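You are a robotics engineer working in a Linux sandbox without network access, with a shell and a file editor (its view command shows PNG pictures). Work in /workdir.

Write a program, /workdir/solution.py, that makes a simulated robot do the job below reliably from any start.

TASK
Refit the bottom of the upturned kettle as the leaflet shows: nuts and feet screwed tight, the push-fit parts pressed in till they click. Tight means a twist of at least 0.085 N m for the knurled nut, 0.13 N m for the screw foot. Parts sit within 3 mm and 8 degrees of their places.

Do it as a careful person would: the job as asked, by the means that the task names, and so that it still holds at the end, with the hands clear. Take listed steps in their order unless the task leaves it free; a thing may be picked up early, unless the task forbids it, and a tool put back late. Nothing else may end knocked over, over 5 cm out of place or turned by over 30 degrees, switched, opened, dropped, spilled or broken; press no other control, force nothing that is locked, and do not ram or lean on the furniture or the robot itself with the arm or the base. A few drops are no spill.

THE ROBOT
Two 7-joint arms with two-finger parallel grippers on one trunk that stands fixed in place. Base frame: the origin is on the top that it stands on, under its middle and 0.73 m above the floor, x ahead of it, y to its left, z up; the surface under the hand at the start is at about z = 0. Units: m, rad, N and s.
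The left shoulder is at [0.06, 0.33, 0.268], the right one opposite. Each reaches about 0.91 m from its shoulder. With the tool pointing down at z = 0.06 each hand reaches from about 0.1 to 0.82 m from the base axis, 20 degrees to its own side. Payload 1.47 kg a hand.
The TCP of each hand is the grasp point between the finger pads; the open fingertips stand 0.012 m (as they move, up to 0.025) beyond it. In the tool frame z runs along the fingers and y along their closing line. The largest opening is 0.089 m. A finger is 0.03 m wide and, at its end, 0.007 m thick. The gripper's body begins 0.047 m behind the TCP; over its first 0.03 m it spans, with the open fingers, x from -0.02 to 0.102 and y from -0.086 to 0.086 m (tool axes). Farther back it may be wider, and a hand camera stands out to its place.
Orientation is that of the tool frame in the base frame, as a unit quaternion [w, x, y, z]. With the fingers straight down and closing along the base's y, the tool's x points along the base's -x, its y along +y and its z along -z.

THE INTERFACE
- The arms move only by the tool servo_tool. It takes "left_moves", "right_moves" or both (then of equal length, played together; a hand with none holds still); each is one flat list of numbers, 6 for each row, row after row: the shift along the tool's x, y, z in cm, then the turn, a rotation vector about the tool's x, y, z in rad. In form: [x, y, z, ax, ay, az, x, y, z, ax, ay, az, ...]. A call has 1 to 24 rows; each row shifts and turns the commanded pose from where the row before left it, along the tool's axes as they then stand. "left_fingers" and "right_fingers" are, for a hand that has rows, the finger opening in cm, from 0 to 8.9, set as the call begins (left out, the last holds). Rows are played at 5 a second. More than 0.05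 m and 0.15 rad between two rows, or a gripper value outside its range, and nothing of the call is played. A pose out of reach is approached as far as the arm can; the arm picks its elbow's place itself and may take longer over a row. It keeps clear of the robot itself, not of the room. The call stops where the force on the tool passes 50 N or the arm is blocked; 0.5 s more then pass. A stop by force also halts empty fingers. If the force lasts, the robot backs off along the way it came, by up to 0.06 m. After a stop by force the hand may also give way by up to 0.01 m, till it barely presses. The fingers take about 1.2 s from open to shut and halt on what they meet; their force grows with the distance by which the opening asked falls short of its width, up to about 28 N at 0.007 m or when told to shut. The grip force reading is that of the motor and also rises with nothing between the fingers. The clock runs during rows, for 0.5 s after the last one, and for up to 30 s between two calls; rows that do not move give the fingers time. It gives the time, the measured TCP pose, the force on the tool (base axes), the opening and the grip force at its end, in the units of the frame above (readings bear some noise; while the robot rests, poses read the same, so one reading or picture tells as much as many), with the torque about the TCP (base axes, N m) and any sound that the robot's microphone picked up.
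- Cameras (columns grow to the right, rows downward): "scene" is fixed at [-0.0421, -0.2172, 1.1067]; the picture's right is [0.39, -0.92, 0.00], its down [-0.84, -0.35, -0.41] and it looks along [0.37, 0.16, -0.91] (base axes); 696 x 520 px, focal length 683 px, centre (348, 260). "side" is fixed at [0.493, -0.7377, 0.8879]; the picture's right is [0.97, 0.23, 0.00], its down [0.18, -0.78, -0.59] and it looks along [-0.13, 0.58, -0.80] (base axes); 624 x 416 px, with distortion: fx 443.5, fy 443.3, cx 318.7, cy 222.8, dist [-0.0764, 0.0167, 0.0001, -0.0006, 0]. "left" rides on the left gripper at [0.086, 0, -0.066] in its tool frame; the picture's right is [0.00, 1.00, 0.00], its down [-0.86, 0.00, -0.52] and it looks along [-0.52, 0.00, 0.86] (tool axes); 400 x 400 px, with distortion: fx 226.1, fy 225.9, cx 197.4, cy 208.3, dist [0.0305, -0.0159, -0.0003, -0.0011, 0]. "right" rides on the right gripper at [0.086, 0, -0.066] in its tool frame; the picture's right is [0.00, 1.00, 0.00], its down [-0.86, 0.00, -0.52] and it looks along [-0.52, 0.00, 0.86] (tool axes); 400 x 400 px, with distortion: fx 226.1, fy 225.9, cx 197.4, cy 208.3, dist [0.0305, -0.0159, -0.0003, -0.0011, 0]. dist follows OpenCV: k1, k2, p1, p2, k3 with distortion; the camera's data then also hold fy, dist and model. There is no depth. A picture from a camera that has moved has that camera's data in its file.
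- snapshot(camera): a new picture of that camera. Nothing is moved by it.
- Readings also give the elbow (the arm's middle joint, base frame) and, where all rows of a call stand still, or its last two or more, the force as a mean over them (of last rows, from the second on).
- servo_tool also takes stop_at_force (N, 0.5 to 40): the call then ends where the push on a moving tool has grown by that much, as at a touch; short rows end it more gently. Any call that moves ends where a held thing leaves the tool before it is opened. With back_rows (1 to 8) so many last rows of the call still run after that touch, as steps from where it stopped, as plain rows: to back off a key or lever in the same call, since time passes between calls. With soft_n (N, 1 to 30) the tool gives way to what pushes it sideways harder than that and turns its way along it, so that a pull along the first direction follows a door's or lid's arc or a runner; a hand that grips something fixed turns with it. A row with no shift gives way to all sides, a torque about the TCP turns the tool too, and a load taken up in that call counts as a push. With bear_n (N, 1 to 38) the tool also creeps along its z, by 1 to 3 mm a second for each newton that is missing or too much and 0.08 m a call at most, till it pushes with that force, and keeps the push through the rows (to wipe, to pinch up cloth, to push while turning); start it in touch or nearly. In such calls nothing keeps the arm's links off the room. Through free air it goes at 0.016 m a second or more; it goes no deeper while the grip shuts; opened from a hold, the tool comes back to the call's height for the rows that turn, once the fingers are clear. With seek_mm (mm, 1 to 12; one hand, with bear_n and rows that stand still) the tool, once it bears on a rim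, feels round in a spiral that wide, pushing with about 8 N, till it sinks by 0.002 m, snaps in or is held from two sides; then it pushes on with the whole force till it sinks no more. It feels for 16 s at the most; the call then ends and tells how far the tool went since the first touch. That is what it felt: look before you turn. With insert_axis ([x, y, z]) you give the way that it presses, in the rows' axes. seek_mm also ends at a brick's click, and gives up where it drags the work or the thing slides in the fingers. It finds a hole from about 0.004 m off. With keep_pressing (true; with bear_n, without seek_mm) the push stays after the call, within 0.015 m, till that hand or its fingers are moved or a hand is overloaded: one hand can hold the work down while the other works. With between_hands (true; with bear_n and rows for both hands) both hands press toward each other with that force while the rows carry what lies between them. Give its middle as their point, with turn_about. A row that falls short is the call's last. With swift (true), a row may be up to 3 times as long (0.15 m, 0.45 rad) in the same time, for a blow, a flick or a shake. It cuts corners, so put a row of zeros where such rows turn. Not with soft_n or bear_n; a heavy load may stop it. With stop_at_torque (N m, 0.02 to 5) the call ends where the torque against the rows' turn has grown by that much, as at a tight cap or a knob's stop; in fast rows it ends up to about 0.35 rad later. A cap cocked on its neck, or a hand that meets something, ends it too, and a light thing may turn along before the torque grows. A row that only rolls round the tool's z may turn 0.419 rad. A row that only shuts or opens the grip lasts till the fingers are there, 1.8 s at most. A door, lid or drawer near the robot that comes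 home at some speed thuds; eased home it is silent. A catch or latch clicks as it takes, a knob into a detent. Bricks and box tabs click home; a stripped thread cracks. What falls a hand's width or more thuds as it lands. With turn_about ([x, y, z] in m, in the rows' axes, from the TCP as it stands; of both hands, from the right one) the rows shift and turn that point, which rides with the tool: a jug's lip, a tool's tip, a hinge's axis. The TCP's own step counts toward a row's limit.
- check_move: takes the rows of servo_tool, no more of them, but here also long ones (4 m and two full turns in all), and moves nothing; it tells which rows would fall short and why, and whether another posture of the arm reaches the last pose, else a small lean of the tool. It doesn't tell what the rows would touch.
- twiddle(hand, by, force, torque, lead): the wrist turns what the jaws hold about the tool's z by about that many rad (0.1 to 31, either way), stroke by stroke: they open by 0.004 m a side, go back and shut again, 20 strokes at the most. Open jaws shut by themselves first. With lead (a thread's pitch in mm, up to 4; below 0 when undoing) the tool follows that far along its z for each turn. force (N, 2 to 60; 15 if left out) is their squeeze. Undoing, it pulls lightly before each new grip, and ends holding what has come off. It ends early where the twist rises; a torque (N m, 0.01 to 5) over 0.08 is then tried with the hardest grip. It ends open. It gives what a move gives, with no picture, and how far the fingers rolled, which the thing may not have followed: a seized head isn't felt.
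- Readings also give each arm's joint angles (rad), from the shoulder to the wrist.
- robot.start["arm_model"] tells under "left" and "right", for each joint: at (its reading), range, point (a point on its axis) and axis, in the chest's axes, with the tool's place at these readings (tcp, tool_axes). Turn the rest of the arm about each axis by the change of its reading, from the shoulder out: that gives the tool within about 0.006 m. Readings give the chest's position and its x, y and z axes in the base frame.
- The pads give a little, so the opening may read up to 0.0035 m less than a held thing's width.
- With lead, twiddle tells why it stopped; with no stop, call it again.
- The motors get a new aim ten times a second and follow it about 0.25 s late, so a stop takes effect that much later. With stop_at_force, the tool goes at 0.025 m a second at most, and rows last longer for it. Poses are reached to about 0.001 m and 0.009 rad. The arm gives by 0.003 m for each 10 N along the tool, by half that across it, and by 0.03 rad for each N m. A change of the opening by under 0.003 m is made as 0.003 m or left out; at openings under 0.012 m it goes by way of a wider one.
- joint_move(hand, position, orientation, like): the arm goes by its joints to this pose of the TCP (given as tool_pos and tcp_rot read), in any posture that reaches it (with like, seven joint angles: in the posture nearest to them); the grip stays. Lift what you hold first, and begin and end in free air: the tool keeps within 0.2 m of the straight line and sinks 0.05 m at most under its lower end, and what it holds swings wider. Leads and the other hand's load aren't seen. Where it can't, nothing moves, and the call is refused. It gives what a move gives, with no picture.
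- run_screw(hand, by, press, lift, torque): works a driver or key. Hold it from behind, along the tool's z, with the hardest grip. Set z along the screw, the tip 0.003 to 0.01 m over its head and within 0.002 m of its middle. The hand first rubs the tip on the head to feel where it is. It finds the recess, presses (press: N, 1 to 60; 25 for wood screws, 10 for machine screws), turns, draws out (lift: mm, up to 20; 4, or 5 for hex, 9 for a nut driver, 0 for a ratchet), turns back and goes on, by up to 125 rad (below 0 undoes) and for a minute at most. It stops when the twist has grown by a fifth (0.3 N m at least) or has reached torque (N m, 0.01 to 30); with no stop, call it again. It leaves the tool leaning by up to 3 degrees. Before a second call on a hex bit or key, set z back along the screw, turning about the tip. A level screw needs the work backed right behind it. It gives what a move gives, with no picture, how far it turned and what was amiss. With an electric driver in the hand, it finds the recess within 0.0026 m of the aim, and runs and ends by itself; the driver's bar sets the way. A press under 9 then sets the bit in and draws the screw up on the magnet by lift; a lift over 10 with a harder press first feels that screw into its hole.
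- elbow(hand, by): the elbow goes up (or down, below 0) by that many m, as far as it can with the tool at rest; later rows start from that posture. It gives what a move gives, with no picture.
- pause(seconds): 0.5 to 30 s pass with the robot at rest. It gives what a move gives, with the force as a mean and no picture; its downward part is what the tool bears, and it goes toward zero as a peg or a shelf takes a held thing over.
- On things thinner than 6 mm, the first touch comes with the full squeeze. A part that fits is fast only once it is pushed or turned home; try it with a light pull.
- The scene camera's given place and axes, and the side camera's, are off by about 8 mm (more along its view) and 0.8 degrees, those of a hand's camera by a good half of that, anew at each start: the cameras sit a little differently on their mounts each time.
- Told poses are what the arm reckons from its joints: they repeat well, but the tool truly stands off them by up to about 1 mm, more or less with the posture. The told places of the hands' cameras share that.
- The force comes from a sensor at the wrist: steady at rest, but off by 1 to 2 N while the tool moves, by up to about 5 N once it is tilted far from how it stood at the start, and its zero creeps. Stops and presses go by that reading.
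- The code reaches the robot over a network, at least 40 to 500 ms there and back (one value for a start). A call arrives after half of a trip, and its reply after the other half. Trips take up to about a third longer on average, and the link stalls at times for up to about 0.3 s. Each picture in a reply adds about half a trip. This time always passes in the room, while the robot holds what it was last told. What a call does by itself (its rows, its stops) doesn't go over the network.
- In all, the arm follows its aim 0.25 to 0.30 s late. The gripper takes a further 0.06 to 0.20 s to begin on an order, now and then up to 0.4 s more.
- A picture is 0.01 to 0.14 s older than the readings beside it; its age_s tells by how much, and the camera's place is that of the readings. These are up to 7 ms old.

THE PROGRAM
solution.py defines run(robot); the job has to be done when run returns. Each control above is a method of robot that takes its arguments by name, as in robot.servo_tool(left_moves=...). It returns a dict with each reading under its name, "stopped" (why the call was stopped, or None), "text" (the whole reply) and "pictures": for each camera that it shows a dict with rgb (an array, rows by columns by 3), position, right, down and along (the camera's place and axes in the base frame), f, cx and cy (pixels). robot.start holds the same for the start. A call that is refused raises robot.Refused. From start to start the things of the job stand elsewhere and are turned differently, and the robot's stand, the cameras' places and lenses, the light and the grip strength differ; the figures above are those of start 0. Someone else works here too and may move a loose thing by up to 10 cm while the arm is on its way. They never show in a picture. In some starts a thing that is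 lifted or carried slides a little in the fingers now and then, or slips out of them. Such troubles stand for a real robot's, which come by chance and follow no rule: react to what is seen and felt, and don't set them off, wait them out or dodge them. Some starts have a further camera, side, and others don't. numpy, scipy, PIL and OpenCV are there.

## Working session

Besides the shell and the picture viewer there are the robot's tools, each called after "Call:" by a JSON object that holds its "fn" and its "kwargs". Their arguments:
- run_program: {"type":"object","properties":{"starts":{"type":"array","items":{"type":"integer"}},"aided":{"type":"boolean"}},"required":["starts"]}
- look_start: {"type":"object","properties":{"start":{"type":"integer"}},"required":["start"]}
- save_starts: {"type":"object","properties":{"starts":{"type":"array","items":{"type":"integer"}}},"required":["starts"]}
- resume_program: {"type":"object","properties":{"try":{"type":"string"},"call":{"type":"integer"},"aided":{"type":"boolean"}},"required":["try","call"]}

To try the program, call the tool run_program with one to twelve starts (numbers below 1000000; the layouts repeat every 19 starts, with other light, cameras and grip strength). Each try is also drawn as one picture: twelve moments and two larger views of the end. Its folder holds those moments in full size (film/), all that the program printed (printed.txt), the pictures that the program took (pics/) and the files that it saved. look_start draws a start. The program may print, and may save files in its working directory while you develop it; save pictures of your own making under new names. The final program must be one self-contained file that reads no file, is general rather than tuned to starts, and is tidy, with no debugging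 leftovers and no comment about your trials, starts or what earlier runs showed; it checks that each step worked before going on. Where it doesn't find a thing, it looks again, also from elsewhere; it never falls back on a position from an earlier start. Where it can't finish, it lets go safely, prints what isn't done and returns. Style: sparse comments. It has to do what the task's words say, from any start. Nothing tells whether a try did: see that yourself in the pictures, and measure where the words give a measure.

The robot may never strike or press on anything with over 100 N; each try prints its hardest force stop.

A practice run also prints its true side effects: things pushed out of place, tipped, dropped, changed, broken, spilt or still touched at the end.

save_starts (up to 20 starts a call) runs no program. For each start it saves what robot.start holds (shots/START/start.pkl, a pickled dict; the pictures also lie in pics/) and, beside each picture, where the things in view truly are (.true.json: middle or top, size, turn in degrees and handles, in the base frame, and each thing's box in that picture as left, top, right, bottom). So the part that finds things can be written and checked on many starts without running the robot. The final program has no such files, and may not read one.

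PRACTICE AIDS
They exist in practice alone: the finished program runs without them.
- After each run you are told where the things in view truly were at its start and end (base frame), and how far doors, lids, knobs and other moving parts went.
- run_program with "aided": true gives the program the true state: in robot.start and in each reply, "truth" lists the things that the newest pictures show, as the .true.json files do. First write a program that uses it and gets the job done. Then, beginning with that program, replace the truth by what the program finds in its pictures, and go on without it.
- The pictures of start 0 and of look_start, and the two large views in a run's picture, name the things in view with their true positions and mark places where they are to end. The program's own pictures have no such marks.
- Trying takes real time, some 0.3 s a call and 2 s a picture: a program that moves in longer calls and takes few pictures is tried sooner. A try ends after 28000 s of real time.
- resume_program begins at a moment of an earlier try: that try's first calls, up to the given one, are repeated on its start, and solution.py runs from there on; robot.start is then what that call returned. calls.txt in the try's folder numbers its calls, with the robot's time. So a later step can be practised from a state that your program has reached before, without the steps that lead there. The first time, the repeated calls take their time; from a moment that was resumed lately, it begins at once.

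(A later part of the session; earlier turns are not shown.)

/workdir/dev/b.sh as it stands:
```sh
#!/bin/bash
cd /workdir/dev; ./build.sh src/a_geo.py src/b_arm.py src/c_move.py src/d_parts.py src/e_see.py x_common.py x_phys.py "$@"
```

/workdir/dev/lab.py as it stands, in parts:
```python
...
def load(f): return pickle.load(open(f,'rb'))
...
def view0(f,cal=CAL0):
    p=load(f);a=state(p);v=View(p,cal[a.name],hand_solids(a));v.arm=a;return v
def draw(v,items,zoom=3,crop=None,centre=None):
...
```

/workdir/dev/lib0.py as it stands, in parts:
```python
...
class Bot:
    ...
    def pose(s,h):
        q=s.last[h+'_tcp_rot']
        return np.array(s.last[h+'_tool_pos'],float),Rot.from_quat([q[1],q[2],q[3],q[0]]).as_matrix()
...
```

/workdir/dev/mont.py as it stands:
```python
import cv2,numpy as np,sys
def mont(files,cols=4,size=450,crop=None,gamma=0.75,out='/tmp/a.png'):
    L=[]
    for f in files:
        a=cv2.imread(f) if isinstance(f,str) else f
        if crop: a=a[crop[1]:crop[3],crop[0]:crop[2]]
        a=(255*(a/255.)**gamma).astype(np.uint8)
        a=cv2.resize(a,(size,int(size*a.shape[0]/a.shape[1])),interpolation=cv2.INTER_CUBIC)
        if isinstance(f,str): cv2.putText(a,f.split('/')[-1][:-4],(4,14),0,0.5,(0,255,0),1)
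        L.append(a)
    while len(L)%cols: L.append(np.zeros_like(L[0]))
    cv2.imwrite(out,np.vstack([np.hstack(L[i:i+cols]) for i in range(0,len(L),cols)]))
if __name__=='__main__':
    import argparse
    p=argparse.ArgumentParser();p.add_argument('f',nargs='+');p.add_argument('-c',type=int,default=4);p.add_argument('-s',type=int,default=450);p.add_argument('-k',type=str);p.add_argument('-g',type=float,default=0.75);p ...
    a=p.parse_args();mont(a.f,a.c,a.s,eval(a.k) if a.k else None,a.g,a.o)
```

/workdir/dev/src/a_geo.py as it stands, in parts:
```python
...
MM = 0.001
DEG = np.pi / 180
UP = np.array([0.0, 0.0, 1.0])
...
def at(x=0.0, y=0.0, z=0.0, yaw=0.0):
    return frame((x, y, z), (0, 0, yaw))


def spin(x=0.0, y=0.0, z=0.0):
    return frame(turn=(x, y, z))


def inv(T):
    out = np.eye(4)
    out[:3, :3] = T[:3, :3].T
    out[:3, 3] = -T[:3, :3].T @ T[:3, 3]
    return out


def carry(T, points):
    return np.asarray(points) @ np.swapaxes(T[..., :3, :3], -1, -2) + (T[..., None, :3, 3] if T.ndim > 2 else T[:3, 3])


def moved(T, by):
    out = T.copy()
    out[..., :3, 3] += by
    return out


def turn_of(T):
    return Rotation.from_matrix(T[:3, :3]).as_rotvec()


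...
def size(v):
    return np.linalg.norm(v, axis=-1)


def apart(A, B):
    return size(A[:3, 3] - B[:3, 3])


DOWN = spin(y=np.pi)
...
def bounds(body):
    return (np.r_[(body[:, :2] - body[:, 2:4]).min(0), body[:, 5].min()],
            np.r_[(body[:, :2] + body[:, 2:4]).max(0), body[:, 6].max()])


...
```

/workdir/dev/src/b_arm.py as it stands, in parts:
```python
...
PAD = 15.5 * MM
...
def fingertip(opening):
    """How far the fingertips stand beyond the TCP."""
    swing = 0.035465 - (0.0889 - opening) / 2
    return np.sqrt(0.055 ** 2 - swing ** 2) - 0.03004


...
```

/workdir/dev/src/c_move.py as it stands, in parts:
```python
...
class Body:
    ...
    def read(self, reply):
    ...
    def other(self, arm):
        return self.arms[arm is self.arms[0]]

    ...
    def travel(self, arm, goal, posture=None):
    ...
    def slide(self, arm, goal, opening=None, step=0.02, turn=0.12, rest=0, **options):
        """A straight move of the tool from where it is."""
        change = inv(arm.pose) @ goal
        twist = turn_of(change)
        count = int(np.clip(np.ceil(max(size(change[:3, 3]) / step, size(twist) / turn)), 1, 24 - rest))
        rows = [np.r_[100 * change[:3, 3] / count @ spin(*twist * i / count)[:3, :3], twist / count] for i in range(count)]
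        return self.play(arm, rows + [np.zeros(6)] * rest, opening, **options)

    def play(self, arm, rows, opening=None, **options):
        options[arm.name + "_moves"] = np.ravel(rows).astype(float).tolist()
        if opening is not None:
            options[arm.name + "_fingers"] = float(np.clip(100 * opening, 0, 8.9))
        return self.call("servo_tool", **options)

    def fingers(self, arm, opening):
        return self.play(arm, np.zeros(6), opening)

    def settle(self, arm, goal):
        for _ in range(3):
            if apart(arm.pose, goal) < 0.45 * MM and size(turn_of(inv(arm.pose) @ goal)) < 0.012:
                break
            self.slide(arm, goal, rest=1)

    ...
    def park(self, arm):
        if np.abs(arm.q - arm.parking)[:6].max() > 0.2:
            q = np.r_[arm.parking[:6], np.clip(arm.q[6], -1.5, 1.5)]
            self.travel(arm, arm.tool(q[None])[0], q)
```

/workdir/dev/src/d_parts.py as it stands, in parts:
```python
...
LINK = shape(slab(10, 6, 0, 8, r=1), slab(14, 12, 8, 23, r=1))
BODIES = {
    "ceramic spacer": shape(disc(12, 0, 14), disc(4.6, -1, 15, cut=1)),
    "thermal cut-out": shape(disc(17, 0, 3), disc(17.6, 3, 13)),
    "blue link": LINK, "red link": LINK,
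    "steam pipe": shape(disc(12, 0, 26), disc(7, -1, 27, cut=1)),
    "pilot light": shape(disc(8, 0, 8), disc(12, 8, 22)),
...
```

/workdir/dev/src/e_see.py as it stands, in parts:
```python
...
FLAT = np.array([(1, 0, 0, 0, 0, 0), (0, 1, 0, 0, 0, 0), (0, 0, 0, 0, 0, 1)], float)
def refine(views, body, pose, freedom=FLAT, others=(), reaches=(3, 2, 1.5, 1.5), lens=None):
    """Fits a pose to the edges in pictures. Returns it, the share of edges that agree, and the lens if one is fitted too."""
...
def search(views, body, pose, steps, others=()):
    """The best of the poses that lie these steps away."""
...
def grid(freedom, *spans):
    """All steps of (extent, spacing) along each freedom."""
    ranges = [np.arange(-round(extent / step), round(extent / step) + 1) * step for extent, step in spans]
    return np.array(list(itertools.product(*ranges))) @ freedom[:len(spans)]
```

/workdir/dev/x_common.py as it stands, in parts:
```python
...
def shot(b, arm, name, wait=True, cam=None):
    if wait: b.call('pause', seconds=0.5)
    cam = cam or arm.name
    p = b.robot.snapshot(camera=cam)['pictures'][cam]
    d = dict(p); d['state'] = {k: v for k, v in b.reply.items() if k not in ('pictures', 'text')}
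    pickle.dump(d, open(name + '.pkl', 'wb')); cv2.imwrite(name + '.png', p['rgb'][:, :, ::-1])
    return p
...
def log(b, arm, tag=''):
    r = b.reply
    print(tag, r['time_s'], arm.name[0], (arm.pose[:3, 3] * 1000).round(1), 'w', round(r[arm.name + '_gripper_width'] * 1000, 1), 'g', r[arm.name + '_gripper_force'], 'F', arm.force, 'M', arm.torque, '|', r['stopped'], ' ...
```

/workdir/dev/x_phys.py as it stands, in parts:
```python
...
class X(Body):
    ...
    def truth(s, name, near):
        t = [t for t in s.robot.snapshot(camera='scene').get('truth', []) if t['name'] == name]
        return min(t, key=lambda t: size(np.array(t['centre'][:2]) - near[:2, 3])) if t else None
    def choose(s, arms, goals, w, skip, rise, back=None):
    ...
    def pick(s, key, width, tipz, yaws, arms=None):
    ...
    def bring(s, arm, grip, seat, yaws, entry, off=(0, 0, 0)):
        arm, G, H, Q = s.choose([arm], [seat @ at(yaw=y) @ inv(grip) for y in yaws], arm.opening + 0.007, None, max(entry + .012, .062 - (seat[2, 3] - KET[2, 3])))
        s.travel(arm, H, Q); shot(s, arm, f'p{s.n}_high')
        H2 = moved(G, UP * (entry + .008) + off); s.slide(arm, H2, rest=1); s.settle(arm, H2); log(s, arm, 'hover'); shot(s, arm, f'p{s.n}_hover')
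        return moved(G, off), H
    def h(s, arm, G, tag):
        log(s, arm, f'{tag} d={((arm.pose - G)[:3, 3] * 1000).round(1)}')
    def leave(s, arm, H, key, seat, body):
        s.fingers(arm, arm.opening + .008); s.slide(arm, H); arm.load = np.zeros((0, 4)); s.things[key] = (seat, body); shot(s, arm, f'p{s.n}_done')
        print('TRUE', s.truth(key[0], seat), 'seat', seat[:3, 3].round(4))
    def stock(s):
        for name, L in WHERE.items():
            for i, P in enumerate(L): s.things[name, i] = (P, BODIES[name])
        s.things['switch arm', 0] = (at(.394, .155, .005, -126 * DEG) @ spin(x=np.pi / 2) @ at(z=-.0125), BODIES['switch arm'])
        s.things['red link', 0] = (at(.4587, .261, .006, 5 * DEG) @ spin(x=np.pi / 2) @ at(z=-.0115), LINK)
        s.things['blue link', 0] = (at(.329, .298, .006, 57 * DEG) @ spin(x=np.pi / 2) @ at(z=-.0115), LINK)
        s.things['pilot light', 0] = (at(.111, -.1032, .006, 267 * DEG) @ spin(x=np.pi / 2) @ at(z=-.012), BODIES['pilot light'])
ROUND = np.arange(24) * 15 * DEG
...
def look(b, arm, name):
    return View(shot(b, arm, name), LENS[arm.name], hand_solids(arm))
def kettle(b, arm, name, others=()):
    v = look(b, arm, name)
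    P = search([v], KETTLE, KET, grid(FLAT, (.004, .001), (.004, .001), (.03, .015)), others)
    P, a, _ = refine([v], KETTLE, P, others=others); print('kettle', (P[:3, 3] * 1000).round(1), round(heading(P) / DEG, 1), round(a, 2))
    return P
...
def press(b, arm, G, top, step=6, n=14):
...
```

View /workdir/start0/pics/000_scene.png

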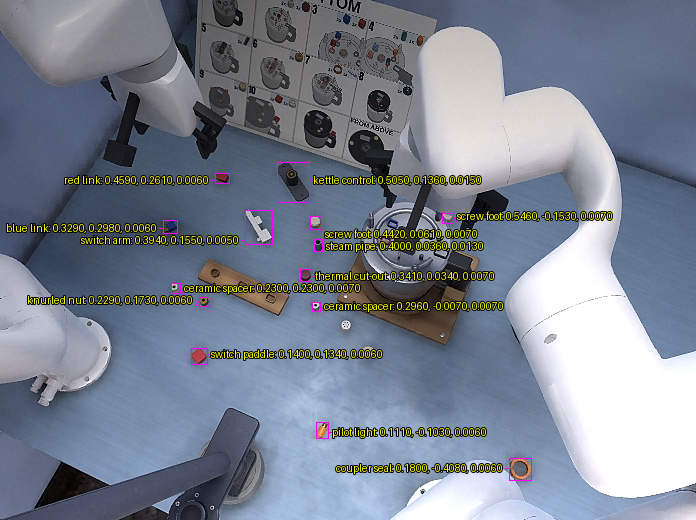

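```bash
cd /workdir && ls runs/002_start0 runs/003_start0 runs/005_start0 runs/006_start0 | tr '\n' ' '; ls runs/002_start0/pics runs/003_start0/pics | tr '\n' ' '; cat runs/008_start0/printed.txt | cut -c1-330 | tail -60
```

```text
runs/002_start0: calls.txt film film.png ket0.pkl ket0.png ket1.pkl ket1.png ket2.pkl ket2.png ket3.pkl ket3.png ket4.pkl ket4.png leaf0.pkl leaf0.png leaf1.pkl leaf1.png leaf2.pkl leaf2.png leaf3.pkl leaf3.png leaf4.pkl leaf4.png leaf5.pkl leaf5.png leaf6.pkl leaf6.png leaf7.pkl leaf7.png leaf8.pkl leaf8.png pics printed.txt solution.py  runs/003_start0: arm0.pkl arm0.png arm1.pkl arm1.png arm2.pkl arm2.png arm3.pkl arm3.png arm4.pkl arm4.png blue0.pkl blue0.png blue1.pkl blue1.png blue2.pkl blue2.png blue3.pkl blue3.png calls.txt film film.png hold0.pkl hold0.png hold1.pkl hold1.png hold2.pkl hold2.png hold3.pkl hold3.png ket0.pkl ket0.png ket1.pkl ket1.png ket2.pkl ket2.png ket3.pkl ket3.png ket4.pkl ket4.png ket5.pkl ket5.png ket6.pkl ket6.png ket7.pkl ket7.png pad0.pkl pad0.png pad1.pkl pad1.png pad2.pkl pad2.png pad3.pkl pad3.png pics printed.txt red0.pkl red0.png red1.pkl red1.png red2.pkl red2.png red3.pkl red3.png solution.py  runs/005_start0: calls.txt film film.png ket0.pkl ket0.png ket1.pkl ket1.png ket10.pkl ket10.png ket2.pkl ket2.png ket3.pkl ket3.png ket4.pkl ket4.png ket5.pkl ket5.png ket6.pkl ket6.png ket7.pkl ket7.png ket8.pkl ket8.png ket9.pkl ket9.png pics printed.txt sc0.pkl sc0.png sd0.pkl sd0.png settle0.pkl settle0.png settle1.pkl settle1.png settle2.pkl settle2.png settle3.pkl settle3.png shut.pkl shut.png solution.py touch.pkl touch.png w2.pkl w2.png w3.pkl w3.png w4.5.pkl w4.5.png w6.pkl w6.png w8.9.pkl w8.9.png  runs/006_start0: calls.txt cover0.pkl cover0.png cover1.pkl cover1.png cover2.pkl cover2.png cover3.pkl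 cover3.png cover4.pkl cover4.png ctrl0.pkl ctrl0.png ctrl1.pkl ctrl1.png ctrl2.pkl ctrl2.png film film.png grip0.pkl grip0.png grip1.pkl grip1.png grip2.pkl grip2.png grip3.pkl grip3.png nut0.pkl nut0.png nut1.pkl nut1.png nut2.pkl nut2.png pad0.pkl pad0.png pad1.pkl pad1.png pad2.pkl pad2.png pics pilot0.pkl pilot0.png pilot1.pkl pilot1.png pilot2.pkl pilot2.png pipe0.pkl pipe0.png pipe1.pkl pipe1.png pipe2.pkl pipe2.png pole0.pkl pole0.png pole1.pkl pole1.png pole2.pkl pole2.png printed.txt seal0.pkl seal0.png solution.py vent0.pkl vent0.png vent1.pkl vent1.png vent2.pkl vent2.png runs/002_start0/pics: 000_left.json 000_left.png 000_right.json 000_right.png 000_scene.json 000_scene.png 000_side.json 000_side.png 002_left.json 002_left.png 004_left.json 004_left.png 006_left.json 006_left.png 009_left.json 009_left.png 011_left.json 011_left.png 014_left.json 014_left.png 016_left.json 016_left.png 018_left.json 018_left.png 020_left.json 020_left.png 024_right.json 024_right.png 026_right.json 026_right.png 029_right.json 029_right.png 031_right.json 031_right.png 034_right.json 034_right.png  runs/003_start0/pics: 000_left.json 000_left.png 000_right.json 000_right.png 000_scene.json 000_scene.png 000_side.json 000_side.png 005_left.json 005_left.png 007_left.json 007_left.png 009_left.json 009_left.png 012_left.json 012_left.png 014_left.json 014_left.png 017_left.json 017_left.png 019_left.json 019_left.png 021_left.json 021_left.png 024_left.json 024_left.png 026_left.json 026_left.png 028_left.json 028_left.png 031_left.json 031_left.png 033_left.json 033_left.png 035_left.json 035_left.png 038_left.json 038_left.png 040_left.json 040_left.png 043_left.json 043_left.png 045_left.json 045_left.png 047_left.json 047_left.png 050_left.json 050_left.png 052_left.json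 052_left.png 057_right.json 057_right.png 059_right.json 059_right.png 062_right.json 062_right.png 064_right.json 064_right.png 066_right.json 066_right.png 069_right.json 069_right.png 071_right.json 071_right.png 073_right.json 073_right.png chest position: [-0.0, 0.0001, 0.2681]
chest axes: [[1.0, 0.0, 0.0005], [0.0, 1.0, -0.0001], [-0.0005, 0.0001, 1.0]]
TRUE {'name': 'thermal cut-out', 'centre': [0.406, -0.119, 0.161], 'size': [0.018, 0.018, 0.013], 'yaw': 82.0, 'tilt': 0, 'foot_top_z': [0.154, 0.167]} seat [ 0.4048 -0.1204  0.1547]
===== ('steam pipe', 0)
choose left 0.47 gap 18.5
at 129.7 l [400.3  35.3  36.9] w 23.7 g 0.2 F [-0.3  0.3 -0.1] M [-0.03 -0.07 -0.01] | None | {"left joints allow a turn about the tool's z of": [2.094, -5.411]}
 err [ 0.   -0.4   0.02]
grip 130.9 l [400.2  35.4  36.8] w 11.8 g 27.6 F [-0.3  0.2  0. ] M [-0.02 -0.05 -0.01] | None | {"left joints allow a turn about the tool's z of": [2.094, -5.411]}
lift 133.4 l [400.7  36.4  81.6] w 11.8 g 28.0 F [-0.5  0.1 -0.5] M [-0.01 -0.07 -0.02] | None | {"left joints allow a turn about the tool's z of": [1.396, -5.411]}
choose left 0.39 gap 5.3
hover 145.1 l [ 382.8 -150.   212.2] w 11.8 g 28.4 F [-0.3  0.   0. ] M [ 0.01 -0.05 -0.01] | None | {"left joints allow a turn about the tool's z of": [1.571, -4.887]}
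down d=[-0.1 -0.2  5.9] 148.2 l [ 383.6 -150.3  197.4] w 11.8 g 27.7 F [-0.5  0.  -2.4] M [ 0.05 -0.03 -0.01] | stopped in row 6 (left hand): the force on the tool changed by as much as was asked; the commanded pose now lies on the row's line, as far along as the tool got | {"left joints allow a turn about the tool's z of": [1.5
time_s: 148.2
left_tool_pos: [0.3836, -0.1503, 0.1974]
left_tcp_rot: [-0.003, -0.262, 0.965, 0.0]
left_ft_force: [-0.5, 0.0, -2.4]
left_torque: [0.05, -0.03, -0.01]
left_gripper_width: 0.0118
left_gripper_force: 27.7
left_joint angles: [0.93, 0.393, 0.054, 1.614, -0.017, 1.138, -1.623]
left_elbow: [0.1539, 0.1989, 0.519]
right_tool_pos: [0.2862, -0.3303, 0.5852]
right_tcp_rot: [0.015, 0.731, 0.682, 0.016]
right_ft_force: [0.2, -0.2, -0.3]
right_torque: [0.03, 0.03, 0.01]
right_gripper_width: 0.0263
right_gripper_force: 0.1
right_joint angles: [0.023, -0.45, -0.012, 1.349, -0.005, 2.199, -1.492]
right_elbow: [-0.02, -0.332, 0.5552]
left joints allow a turn about the tool's z of: [1.571, -4.887]
chest position: [0.0001, 0.0001, 0.2681]
chest axes: [[1.0, 0.0, 0.0], [0.0, 1.0, 0.0], [0.0, 0.0, 1.0]]
stopped in row 6 (left hand): the force on the tool changed by as much as was asked; the commanded pose now lies on the row's line, as far along as the tool got
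bear8 d=[ 0.3 -0.5  4.3] 149.8 l [ 384.  -150.6  195.8] w 11.8 g 27.9 F [-1.5  1.8  7.8] M [0.09 0.05 0.  ] | None | {"left joints allow a turn about the tool's z of": [1.571, -5.236]}
bear16 d=[ 0.7 -2.1  4.4] 151.4 l [ 384.4 -152.2  195.9] w 11.8 g 28.3 F [-3.   3.3 16.7] M [0.09 0.12 0.01] | None | {"left joints allow a turn about the tool's z of": [1.571, -5.236]}
bear25 d=[ 0.8 -4.5  4.4] 153.1 l [ 384.5 -154.6  195.9] w 11.8 g 28.3 F [-4.6  4.2 24.4] M [-0.01  0.18  0.03] | None | {"left joints allow a turn about the tool's z of": [1.571, -5.236]}
bear35 d=[ 1.9 -5.7  2.6] 154.7 l [ 385.6 -155.8  194.1] w 11.8 g 27.9 F [-4.8  4.5 32.9] M [-0.02  0.05  0.03] | None | {"left joints allow a turn about the tool's z of": [1.571, -5.236]}
time_s: 154.7
left_tool_pos: [0.3856, -0.1558, 0.1941]
left_tcp_rot: [0.006, -0.26, 0.965, -0.015]
left_ft_force: [-4.8, 4.5, 32.9]
left_mean force: [-4.93, 4.58, 31.4]
left_torque: [-0.02, 0.05, 0.03]
left_gripper_width: 0.0118
left_gripper_force: 27.9
left_joint angles: [0.93, 0.389, 0.061, 1.639, -0.028, 1.084, -1.616]
left_elbow: [0.1528, 0.2, 0.5191]
right_tool_pos: [0.2859, -0.3301, 0.5855]
right_tcp_rot: [0.015, 0.731, 0.682, 0.016]
right_ft_force: [0.3, -0.1, -0.5]
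right_mean force: [0.24, -0.15, -0.32]
right_torque: [0.02, 0.04, 0.0]
right_gripper_width: 0.0263
right_gripper_force: 0.1
right_joint angles: [0.023, -0.45, -0.012, 1.349, -0.005, 2.199, -1.492]
right_elbow: [-0.02, -0.332, 0.5552]
left joints allow a turn about the tool's z of: [1.571, -5.236]
chest position: [-0.0, 0.0001, 0.2681]
chest axes: [[1.0, 0.0, 0.0004], [0.0, 1.0, -0.0002], [-0.0004, 0.0002, 1.0]]
TRUE {'name': 'steam pipe', 'centre': [0.384, -0.152, 0.172], 'size': [0.012, 0.012, 0.026], 'yaw': -20.0, 'tilt': 7, 'foot_top_z': [0.158, 0.186]} seat [ 0.3838 -0.1514  0.1547]
```

```bash
cd /workdir && python3 dev/mont.py runs/002_start0/leaf[0-8].png -c 3 -s 640 -g 0.85
```

```text
(no output)
```

View /tmp/a.png

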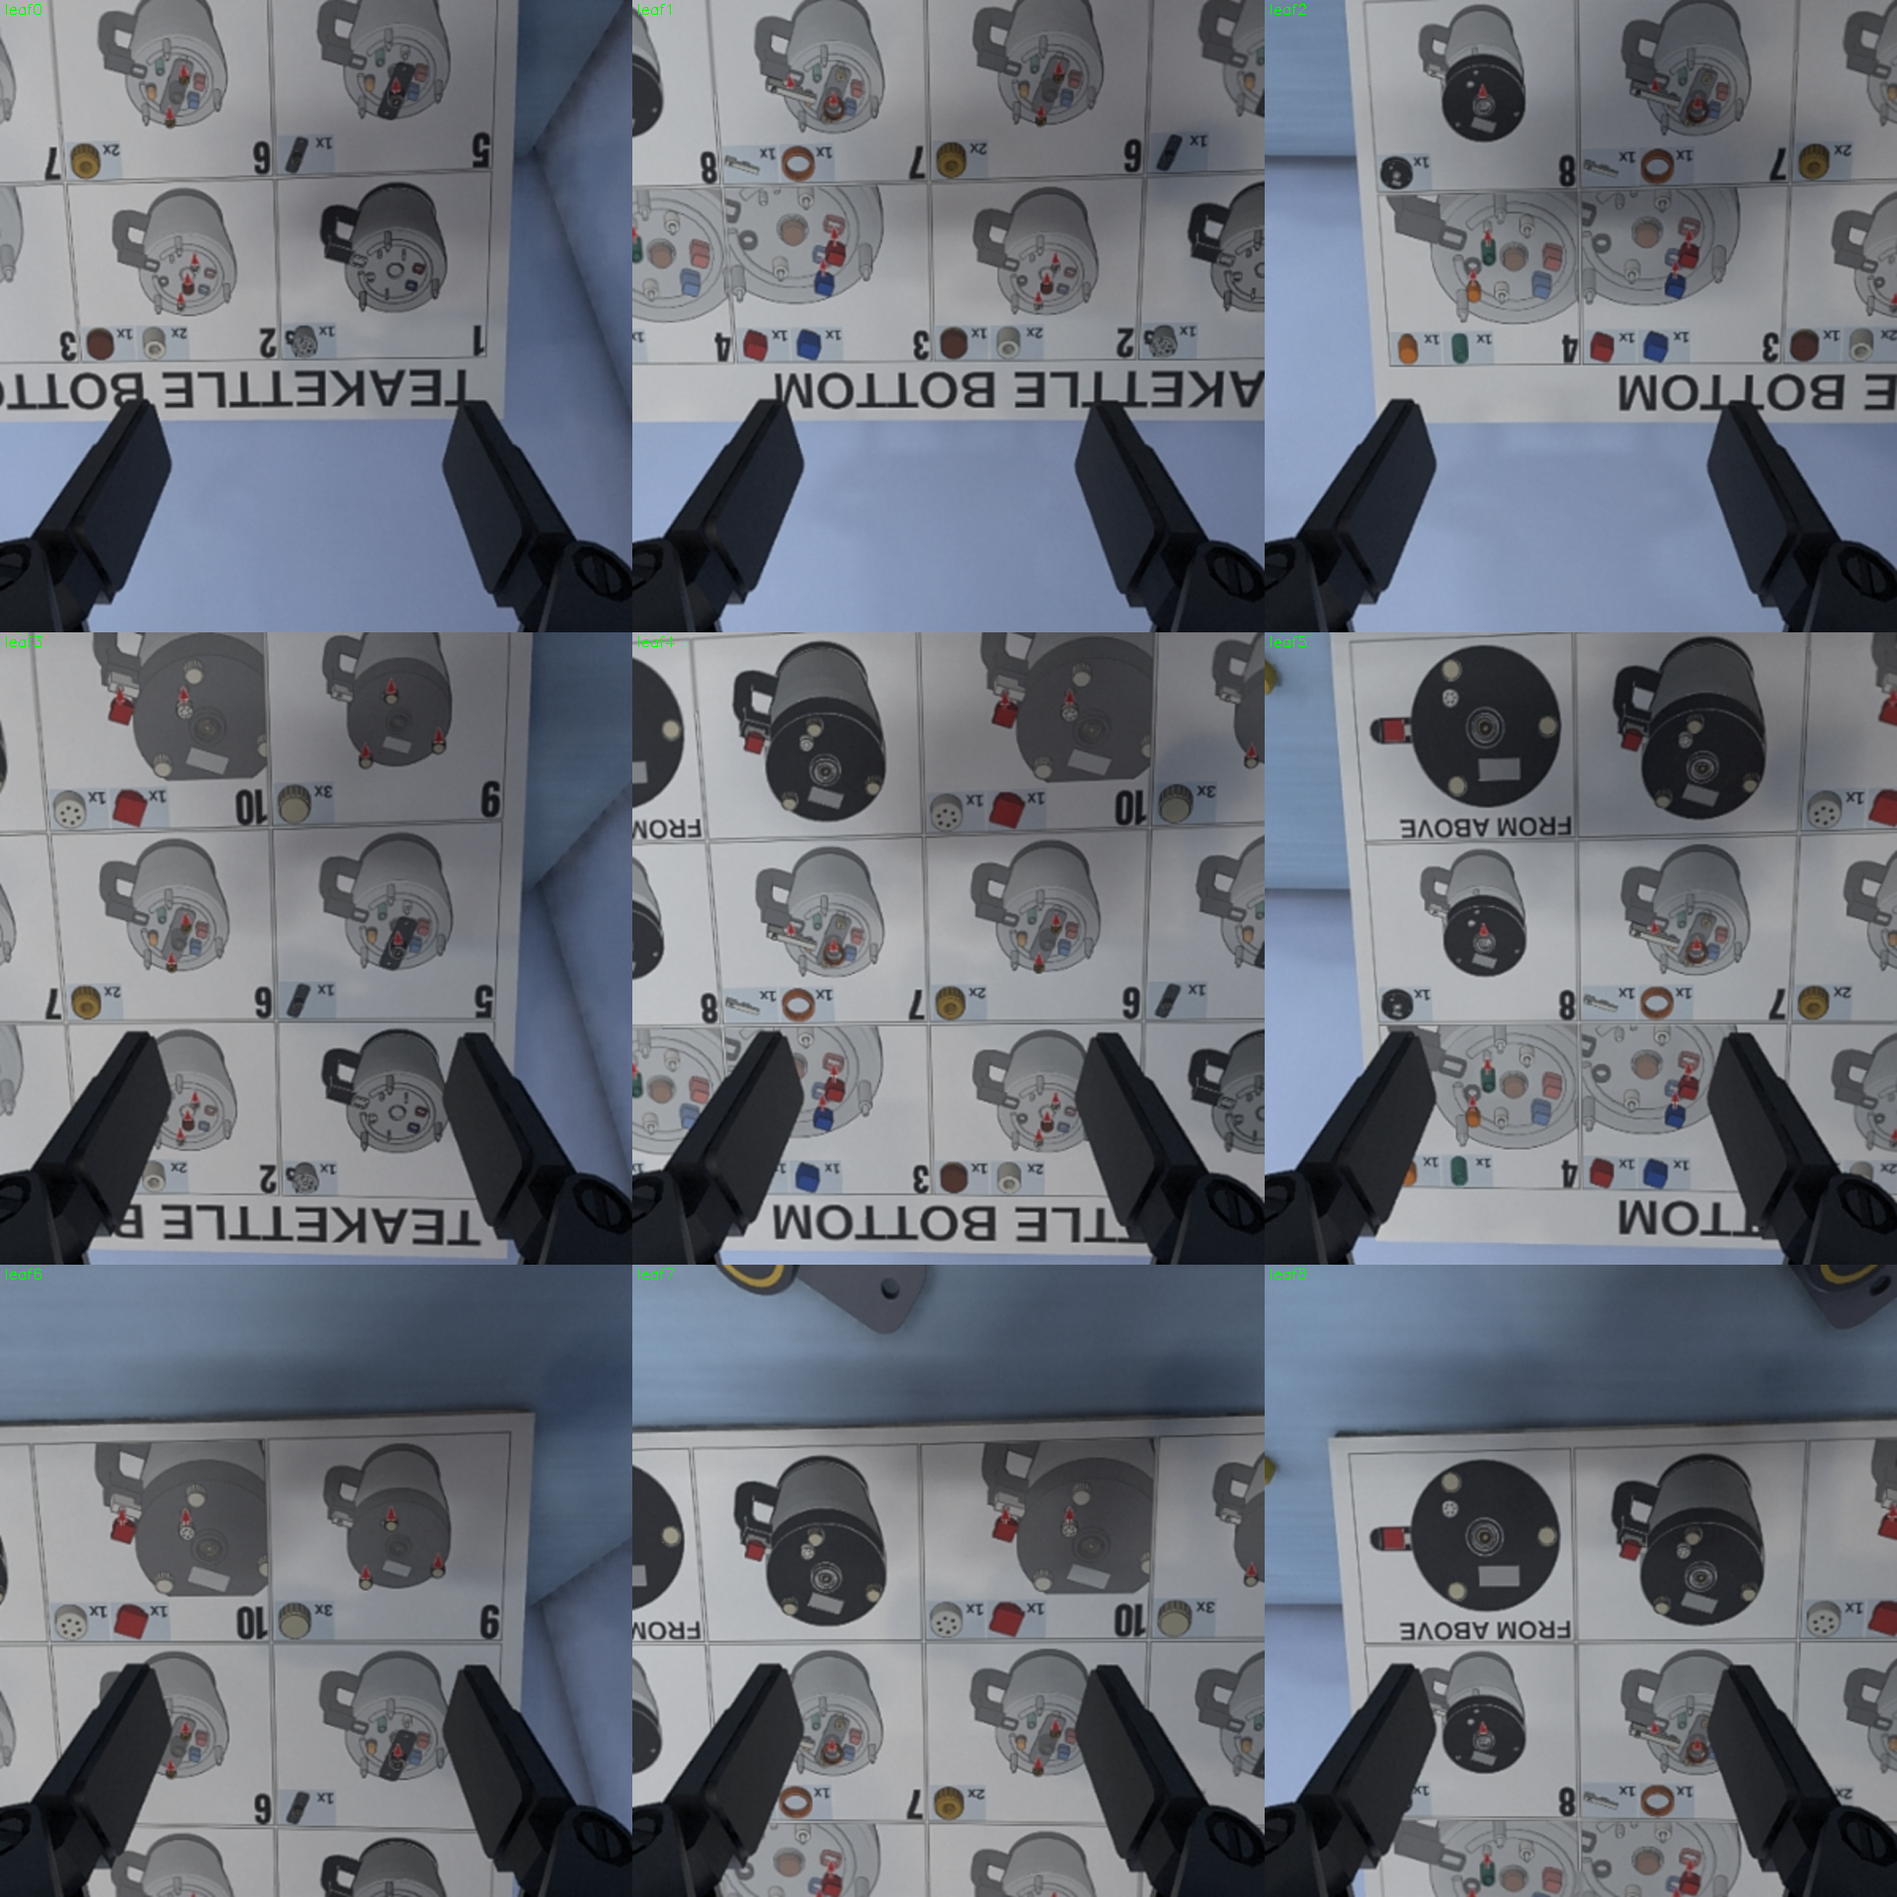

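```bash
cd /workdir && cat >> dev/x_phys.py <<'EOF'

def locate(b, arm, key, name, span=.005, yaw=.25):
    P, body = b.things[key]; v = look(b, arm, name)
    C = P @ at(*np.mean(bounds(body), 0)); shift = inv(C) @ P
    bd = body.copy(); m = np.mean(bounds(body), 0); bd[:, :2] -= m[:2]; bd[:, 5:7] -= m[2]
    C = search([v], bd, C, grid(FLAT, (span, .001), (span, .001), (yaw, .06)))
    C, a, _ = refine([v], bd, C); P2 = C @ shift
    print('locate', key, (C[:3, 3] * 1000).round(1), 'moved', round(apart(P, P2) * 1000, 1), 'turn', (turn_of(P2 @ inv(P)) / DEG).round(1), 'agree', round(a, 2))
    b.things[key] = (P2, body); return P2
def tilted(P, h, width, beta=35 * DEG, m=.0018):
    """grasp in the part's frame for a lying part"""
    up = P[2, :3]; phi = np.arctan2(up[1], up[0]); print('up', up.round(2))
    c = (-h + m + PAD * np.cos(beta), 0, m + PAD * np.sin(beta))
    return at(yaw=phi) @ at(*c) @ spin(y=beta) @ at(yaw=np.pi) @ DOWN @ at(z=-fingertip(width))
def stand_up(b, key, h, width, spot, arms=None):
    P, body = b.things[key]; w = min(width + .014, .0885)
    g = tilted(P, h, width)
    arm, G, H, Q = b.choose(arms or b.arms, [P @ g], w, key, 0.04)
    print('tool axes', G[:3, :3].round(2).T)
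    b.park(b.other(arm)); b.fingers(arm, w); b.travel(arm, H, Q); b.n += 1
    P = locate(b, arm, key, f's{b.n}_look'); G = P @ g
    b.slide(arm, moved(G, UP * .012)); P = locate(b, arm, key, f's{b.n}_near', .002, .1); G = P @ g
    b.slide(arm, G, step=.005, rest=1, stop_at_force=8); b.h(arm, G, 'at'); b.settle(arm, G); b.h(arm, G, 'at')
    b.fingers(arm, 0); log(b, arm, 'grip'); grip = inv(arm.pose) @ P; shot(b, arm, f's{b.n}_grip')
    b.slide(arm, moved(arm.pose, UP * .05)); shot(b, arm, f's{b.n}_lift'); b.things.pop(key)
    arm.load = np.r_[carry(grip, np.mean(bounds(body), 0)), .014][None]
    _, G, H, Q = b.choose([arm], [at(*spot, 0, y) @ inv(grip) for y in ROUND], w, None, .05)
    b.travel(arm, H, Q); shot(b, arm, f's{b.n}_high')
    b.settle(arm, moved(G, UP * .006)); b.h(arm, G, 'hover'); shot(b, arm, f's{b.n}_hover')
    b.slide(arm, moved(G, -UP * .003), step=.002, stop_at_force=3); b.h(arm, G, 'touch'); shot(b, arm, f's{b.n}_touch')
    b.fingers(arm, w); b.h(arm, G, 'open'); shot(b, arm, f's{b.n}_open')
    b.slide(arm, H); arm.load = np.zeros((0, 4)); b.things[key] = (G @ grip, body)
    locate(b, arm, key, f's{b.n}_stand', .003, .12); print('TRUE', b.truth(key[0], G @ grip))
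    return arm
def fit(b, key, width, tipz, yaws, seat_local, seat_yaws, entry, top=36, arms=None):
    arm, grip, body = b.pick(key, width, tipz, yaws, arms)
    seat = b.K @ seat_local
    G, H = b.bring(arm, grip, seat, seat_yaws, entry); yaw = inv(seat) @ G
    b.K = kettle(b, arm, f'p{b.n}_k', [(arm.pose @ grip, body)]); seat = b.K @ seat_local; G = seat @ yaw
    b.settle(arm, moved(G, UP * (entry + .003))); b.bias = arm.force; b.h(arm, G, 'hover'); shot(b, arm, f'p{b.n}_hover2')
    b.slide(arm, moved(G, -UP * .002), step=.003, stop_at_force=5); b.h(arm, G, 'down')
    if top: press(b, arm, G, top, n=22)
    shot(b, arm, f'p{b.n}_pressed'); print(b.truth(key[0], seat))
    ease(b, arm, G)
    b.leave(arm, H, key, G @ grip, body)
def ease(b, arm, G):
    for k in range(8):
        F = arm.force - b.bias
        if F[2] < 3: break
        inward = (arm.base - arm.pose[:3, 3]) * (1, 1, 0); inward /= size(inward)
        d = UP * F[2] * 0.4 * MM - inward * F[2] * 0.07 * MM + F * (1, 1, 0) * 0.12 * MM
        b.play(arm, [np.r_[100 * d @ arm.pose[:3, :3], 0, 0, 0]]); b.h(arm, G, 'ease')
def resumed(robot, done):
    b = X(robot); b.stock(); b.K = at(.404, -.119, .1547, -np.pi / 2)
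    for key in done: b.things[key] = (b.K @ SEAT[key], BODIES[key[0]])
    return b
SEAT = {('ceramic spacer', 0): at(0, .035), ('ceramic spacer', 1): at(0, -.035), ('thermal cut-out', 0): at(), ('steam pipe', 0): at(.031, -.021),
        ('blue link', 0): at(-.03, .015), ('red link', 0): at(-.03, -.015), ('pilot light', 0): at(.031, .021), ('kettle control', 0): at(z=.014),
        ('knurled nut', 0): at(0, .035, .0177), ('knurled nut', 1): at(0, -.035, .0177), ('coupler seal', 0): at(z=.0177), ('switch arm', 0): at(.064),
        ('bottom cover', 0): at(), ('screw foot', 0): at(-.061, 0, .035), ('screw foot', 1): at(.0305, .0528, .035), ('screw foot', 2): at(.0305, -.0528, .035),
        ('switch paddle', 0): at(.09, 0, .019), ('vent cap', 0): at(.033, -.028, .03)}
KEYS = list(SEAT)
EOF
cat > dev/x4.py <<'EOF'

def run(robot):
    b = resumed(robot, KEYS[:4]); arm = b.arms[0]
    key = ('blue link', 0)
    stand_up(b, key, .006, .014, (.33, .27))
    fit(b, key, .012, .011, [0, np.pi], SEAT[key], [0, np.pi], .005)
EOF
dev/b.sh x4.py && python3 - <<'EOF'
import json
for t in json.load(open('/workdir/shots/0/pics/000_scene.true.json')): print(t) if isinstance(t,dict) and ('link' in t['name'] or 'pilot' in t['name'] or 'arm' in t['name']) else 0
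EOF
python3 dev/fake.py 2>&1 | cut -c1-150 | head -20
```

```text
880 /workdir/solution.py
up [0. 1. 0.]
choose right 0.34 gap 18.6
tool axes [[-0.48  0.31  0.82]
 [ 0.54  0.84 -0.  ]
 [-0.69  0.45 -0.57]]
locate ('blue link', 0) [324. 293.   6.] moved 4.3 turn [  0.    0.  -13.8] agree 0.0
locate ('blue link', 0) [322. 291.   6.] moved 1.5 turn [-0.   0.  -6.9] agree 0.0
at d=[ 0.  0. -0.] 10.0 r [333.6 275.2  28.8] w 28.0 g 0.0 F [0. 0. 0.] M [0. 0. 0.] | None | {'arm_model': {'left': {'at': [0.49026, -0.57561, -0.032
at d=[ 0.  0. -0.] 10.0 r [333.6 275.2  28.8] w 28.0 g 0.0 F [0. 0. 0.] M [0. 0. 0.] | None | {'arm_model': {'left': {'at': [0.49026, -0.57561, -0.032
grip 12.0 r [333.6 275.2  28.8] w 0.0 g 0.0 F [0. 0. 0.] M [0. 0. 0.] | None | {'arm_model': {'left': {'at': [0.49026, -0.57561, -0.03246, 2.22285, -0
choose right 0.26 gap 29.0
hover d=[0. 0. 6.] 18.0 r [349.7 258.6  37.1] w 0.0 g 0.0 F [0. 0. 0.] M [0. 0. 0.] | None | {'arm_model': {'left': {'at': [0.49026, -0.57561, -0.0324
touch d=[-0. -0. -3.] 20.0 r [349.7 258.6  28.1] w 0.0 g 0.0 F [0. 0. 0.] M [0. 0. 0.] | None | {'arm_model': {'left': {'at': [0.49026, -0.57561, -0.0
open d=[-0. -0. -3.] 22.0 r [349.7 258.6  28.1] w 28.0 g 0.0 F [0. 0. 0.] M [0. 0. 0.] | None | {'arm_model': {'left': {'at': [0.49026, -0.57561, -0.0
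locate ('blue link', 0) [327.  267.   11.5] moved 4.2 turn [ 0.   0.  -6.9] agree 0.0
TRUE None
choose right 0.1 gap 45.6
at 34.0 r [327.  267.   35.9] w 24.0 g 0.0 F [0. 0. 0.] M [0. 0. 0.] | None | {'arm_model': {'left': {'at': [0.49026, -0.57561, -0.03246, 2.22285, -0.
 err [ 0. -0.  0.]
grip 36.0 r [327.  267.   35.9] w 0.0 g 0.0 F [0. 0. 0.] M [0. 0. 0.] | None | {'arm_model': {'left': {'at': [0.49026, -0.57561, -0.03246, 2.22285, -0
```

```bash
cd /workdir && cat > /tmp/t.py <<'EOF'
exec(open('/workdir/dev/lab.py').read())
T={'arm':(at(.394, .155, .005, -126 * DEG) @ spin(x=np.pi / 2) @ at(z=-.0125), BODIES['switch arm']),
'red':(at(.4587, .261, .006, 5 * DEG) @ spin(x=np.pi / 2) @ at(z=-.0115), LINK),
'blue':(at(.329, .298, .006, 57 * DEG) @ spin(x=np.pi / 2) @ at(z=-.0115), LINK),
'pilot':(at(.111, -.1032, .006, 267 * DEG) @ spin(x=np.pi / 2) @ at(z=-.012), BODIES['pilot light'])}
L=[]
for k,fs in dict(arm=['003_start0/arm0','003_start0/arm2'],red=['003_start0/red0','003_start0/red2'],blue=['003_start0/blue0','003_start0/blue2'],pilot=['006_start0/pilot0','006_start0/pilot1']).items():
    for f in fs:
        try: v=view0('/workdir/runs/'+f+'.pkl')
        except Exception as e: print(f,e); continue
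        L.append(draw(v,[T[k]],3,150))
mont(L,4,450)
EOF
python3 /tmp/t.py
```

```text
(no output)
```

View /tmp/a.png

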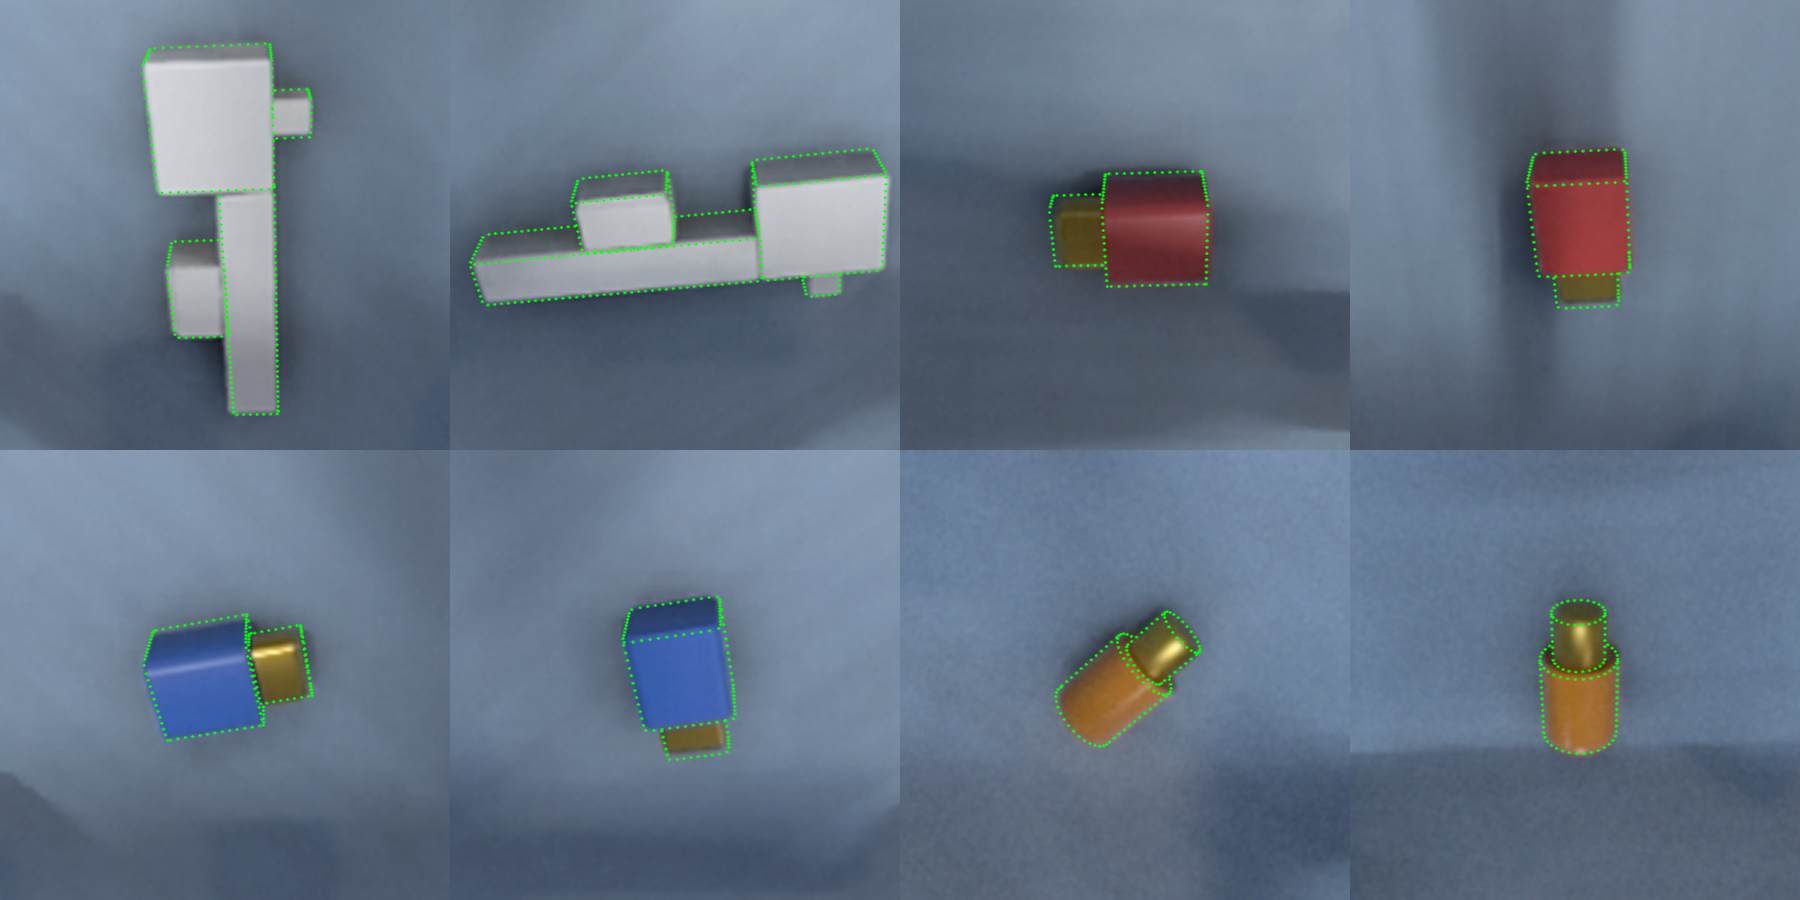

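Call:
{"fn": "resume_program", "kwargs": {"try": "009_start0", "call": 157, "aided": true}}

```text
start 0: the program ran to its end; ended at 259 s after 92 calls; force stops 0; side effects: none; picture: runs/010_start0/film.png
truly, at the start (base frame, m): thermal cut-out middle [0.341, 0.034, 0.007], turned 96.0 degrees; kettle control middle [0.505, 0.136, 0.015], turned -36.0 degrees; ceramic spacer middle [0.23, 0.23, 0.007], turned 144.0 degrees; ceramic spacer middle [0.296, -0.007, 0.007], turned 106.0 degrees; steam pipe middle [0.4, 0.036, 0.013], turned -5.0 degrees; coupler seal middle [0.18, -0.408, 0.006], turned -16.0 degrees; bottom cover middle [0.434, -0.388, 0.022], turned 106.0 degrees; knurled nut middle [0.601, -0.087, 0.006], turned -82.0 degrees; knurled nut middle [0.229, 0.173, 0.006], turned 2.0 degrees; red link middle [0.459, 0.261, 0.006], turned 6.0 degrees; blue link middle [0.329, 0.298, 0.006], turned 57.0 degrees; pilot light middle [0.111, -0.103, 0.006], turned 177.0 degrees; switch arm middle [0.394, 0.155, 0.005], turned -126.0 degrees; switch paddle middle [0.14, 0.134, 0.006], turned 155.0 degrees; screw foot middle [0.442, 0.061, 0.007], turned 136.0 degrees; screw foot middle [0.546, -0.153, 0.007], turned -35.0 degrees
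truly, at the end (base frame, m): thermal cut-out middle [0.404, -0.12, 0.161], turned 82.0 degrees; kettle control middle [0.505, 0.136, 0.015], turned -36.0 degrees; ceramic spacer middle [0.438, -0.119, 0.161], turned 128.0 degrees; ceramic spacer middle [0.368, -0.12, 0.161], turned 113.0 degrees; steam pipe middle [0.382, -0.151, 0.167], turned -20.0 degrees; coupler seal middle [0.18, -0.408, 0.006], turned -16.0 degrees; bottom cover middle [0.434, -0.388, 0.022], turned 106.0 degrees; knurled nut middle [0.601, -0.087, 0.006], turned -82.0 degrees; knurled nut middle [0.229, 0.173, 0.006], turned 2.0 degrees; red link middle [0.459, 0.261, 0.006], turned 6.0 degrees; blue link middle [0.418, -0.09, 0.166], turned -89.0 degrees; pilot light middle [0.111, -0.103, 0.006], turned 177.0 degrees; switch arm middle [0.394, 0.155, 0.005], turned -126.0 degrees; switch paddle middle [0.14, 0.134, 0.006], turned 155.0 degrees; screw foot middle [0.442, 0.061, 0.007], turned 136.0 degrees; screw foot middle [0.546, -0.153, 0.007], turned -35.0 degrees
0.5] M [-0.05  0.14 -0.01] | None | {"right joints allow a turn about the tool's z of": [4.014, -2.094], 'heard': 'snap'}
   HEARD ['heard: snap']
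press d=[-0.9  0.1 -0.8] 245.3 r [418.3 -89.3 189.7] w 11.8 g 28.1 F [-2.  -1.5 23.2] M [-0.05  0.17  0.02] | None | {"right joints allow a turn about the tool's z of": [4.014, -2.094]}
press d=[-0.9  0.1 -0.8] 246.1 r [418.3 -89.3 189.7] w 11.8 g 27.8 F [-2.  -1.6 26.1] M [-0.08  0.13  0.03] | None | {"right joints allow a turn about the tool's z of": [4.014, -2.094]}
press d=[-0.9  0.1 -0.9] 246.9 r [418.3 -89.3 189.6] w 11.8 g 28.3 F [-2.6 -2.1 27.6] M [-0.09  0.14  0.06] | None | {"right joints allow a turn about the tool's z of": [4.014, -2.094]}
press d=[-0.9  0.2 -0.9] 247.8 r [418.3 -89.2 189.6] w 11.8 g 27.8 F [-2.2 -2.1 30.4] M [-0.1   0.13  0.06] | None | {"right joints allow a turn about the tool's z of": [4.014, -2.094]}
press d=[-0.9  0.1 -1. ] 248.6 r [418.3 -89.3 189.5] w 11.8 g 27.2 F [-2.  -0.7 32.7] M [-0.04  0.14  0.03] | None | {"right joints allow a turn about the tool's z of": [4.014, -2.094]}
press d=[-0.9  0.1 -1.1] 249.4 r [418.3 -89.3 189.4] w 11.8 g 27.6 F [-1.9 -0.7 32.6] M [0.   0.12 0.04] | None | {"right joints allow a turn about the tool's z of": [4.014, -2.094]}
press d=[-0.9  0.1 -1.1] 250.2 r [418.3 -89.3 189.4] w 11.8 g 27.6 F [-0.3  0.  33.4] M [-0.01  0.12  0.04] | None | {"right joints allow a turn about the tool's z of": [4.014, -2.094]}
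press d=[-0.9  0.1 -1.2] 251.1 r [418.3 -89.3 189.3] w 11.8 g 27.6 F [-1.  -0.3 35.1] M [-0.07  0.11  0.02] | None | {"right joints allow a turn about the tool's z of": [4.014, -2.094]}
{'name': 'blue link', 'centre': [0.419, -0.089, 0.166], 'size': [0.014, 0.012, 0.023], 'yaw': -90.0, 'tilt': 1, 'foot_top_z': [0.154, 0.177]}
ease d=[-1.   0.1 -1.2] 253.4 r [418.2 -89.3 189.3] w 11.8 g 27.9 F [ 4.3  2.7 12.5] M [ 0.08 -0.03  0.04] | None | {"right joints allow a turn about the tool's z of": [4.014, -2.094]}
ease d=[-1.3 -0.1 -1.2] 254.2 r [417.9 -89.5 189.3] w 11.8 g 28.1 F [3.3 2.7 5.4] M [ 0.11 -0.08  0.06] | None | {"right joints allow a turn about the tool's z of": [4.014, -2.094]}
ease d=[-1.7 -0.6 -1.3] 255.0 r [417.5 -90.  189.2] w 11.8 g 28.3 F [2.9 1.2 1.3] M [ 0.06 -0.13  0.06] | None | {"right joints allow a turn about the tool's z of": [4.014, -2.094]}
TRUE {'name': 'blue link', 'centre': [0.418, -0.09, 0.166], 'size': [0.014, 0.012, 0.023], 'yaw': -89.0, 'tilt': 0, 'foot_top_z': [0.154, 0.177]} seat [ 0.4189 -0.0894  0.1547]
```

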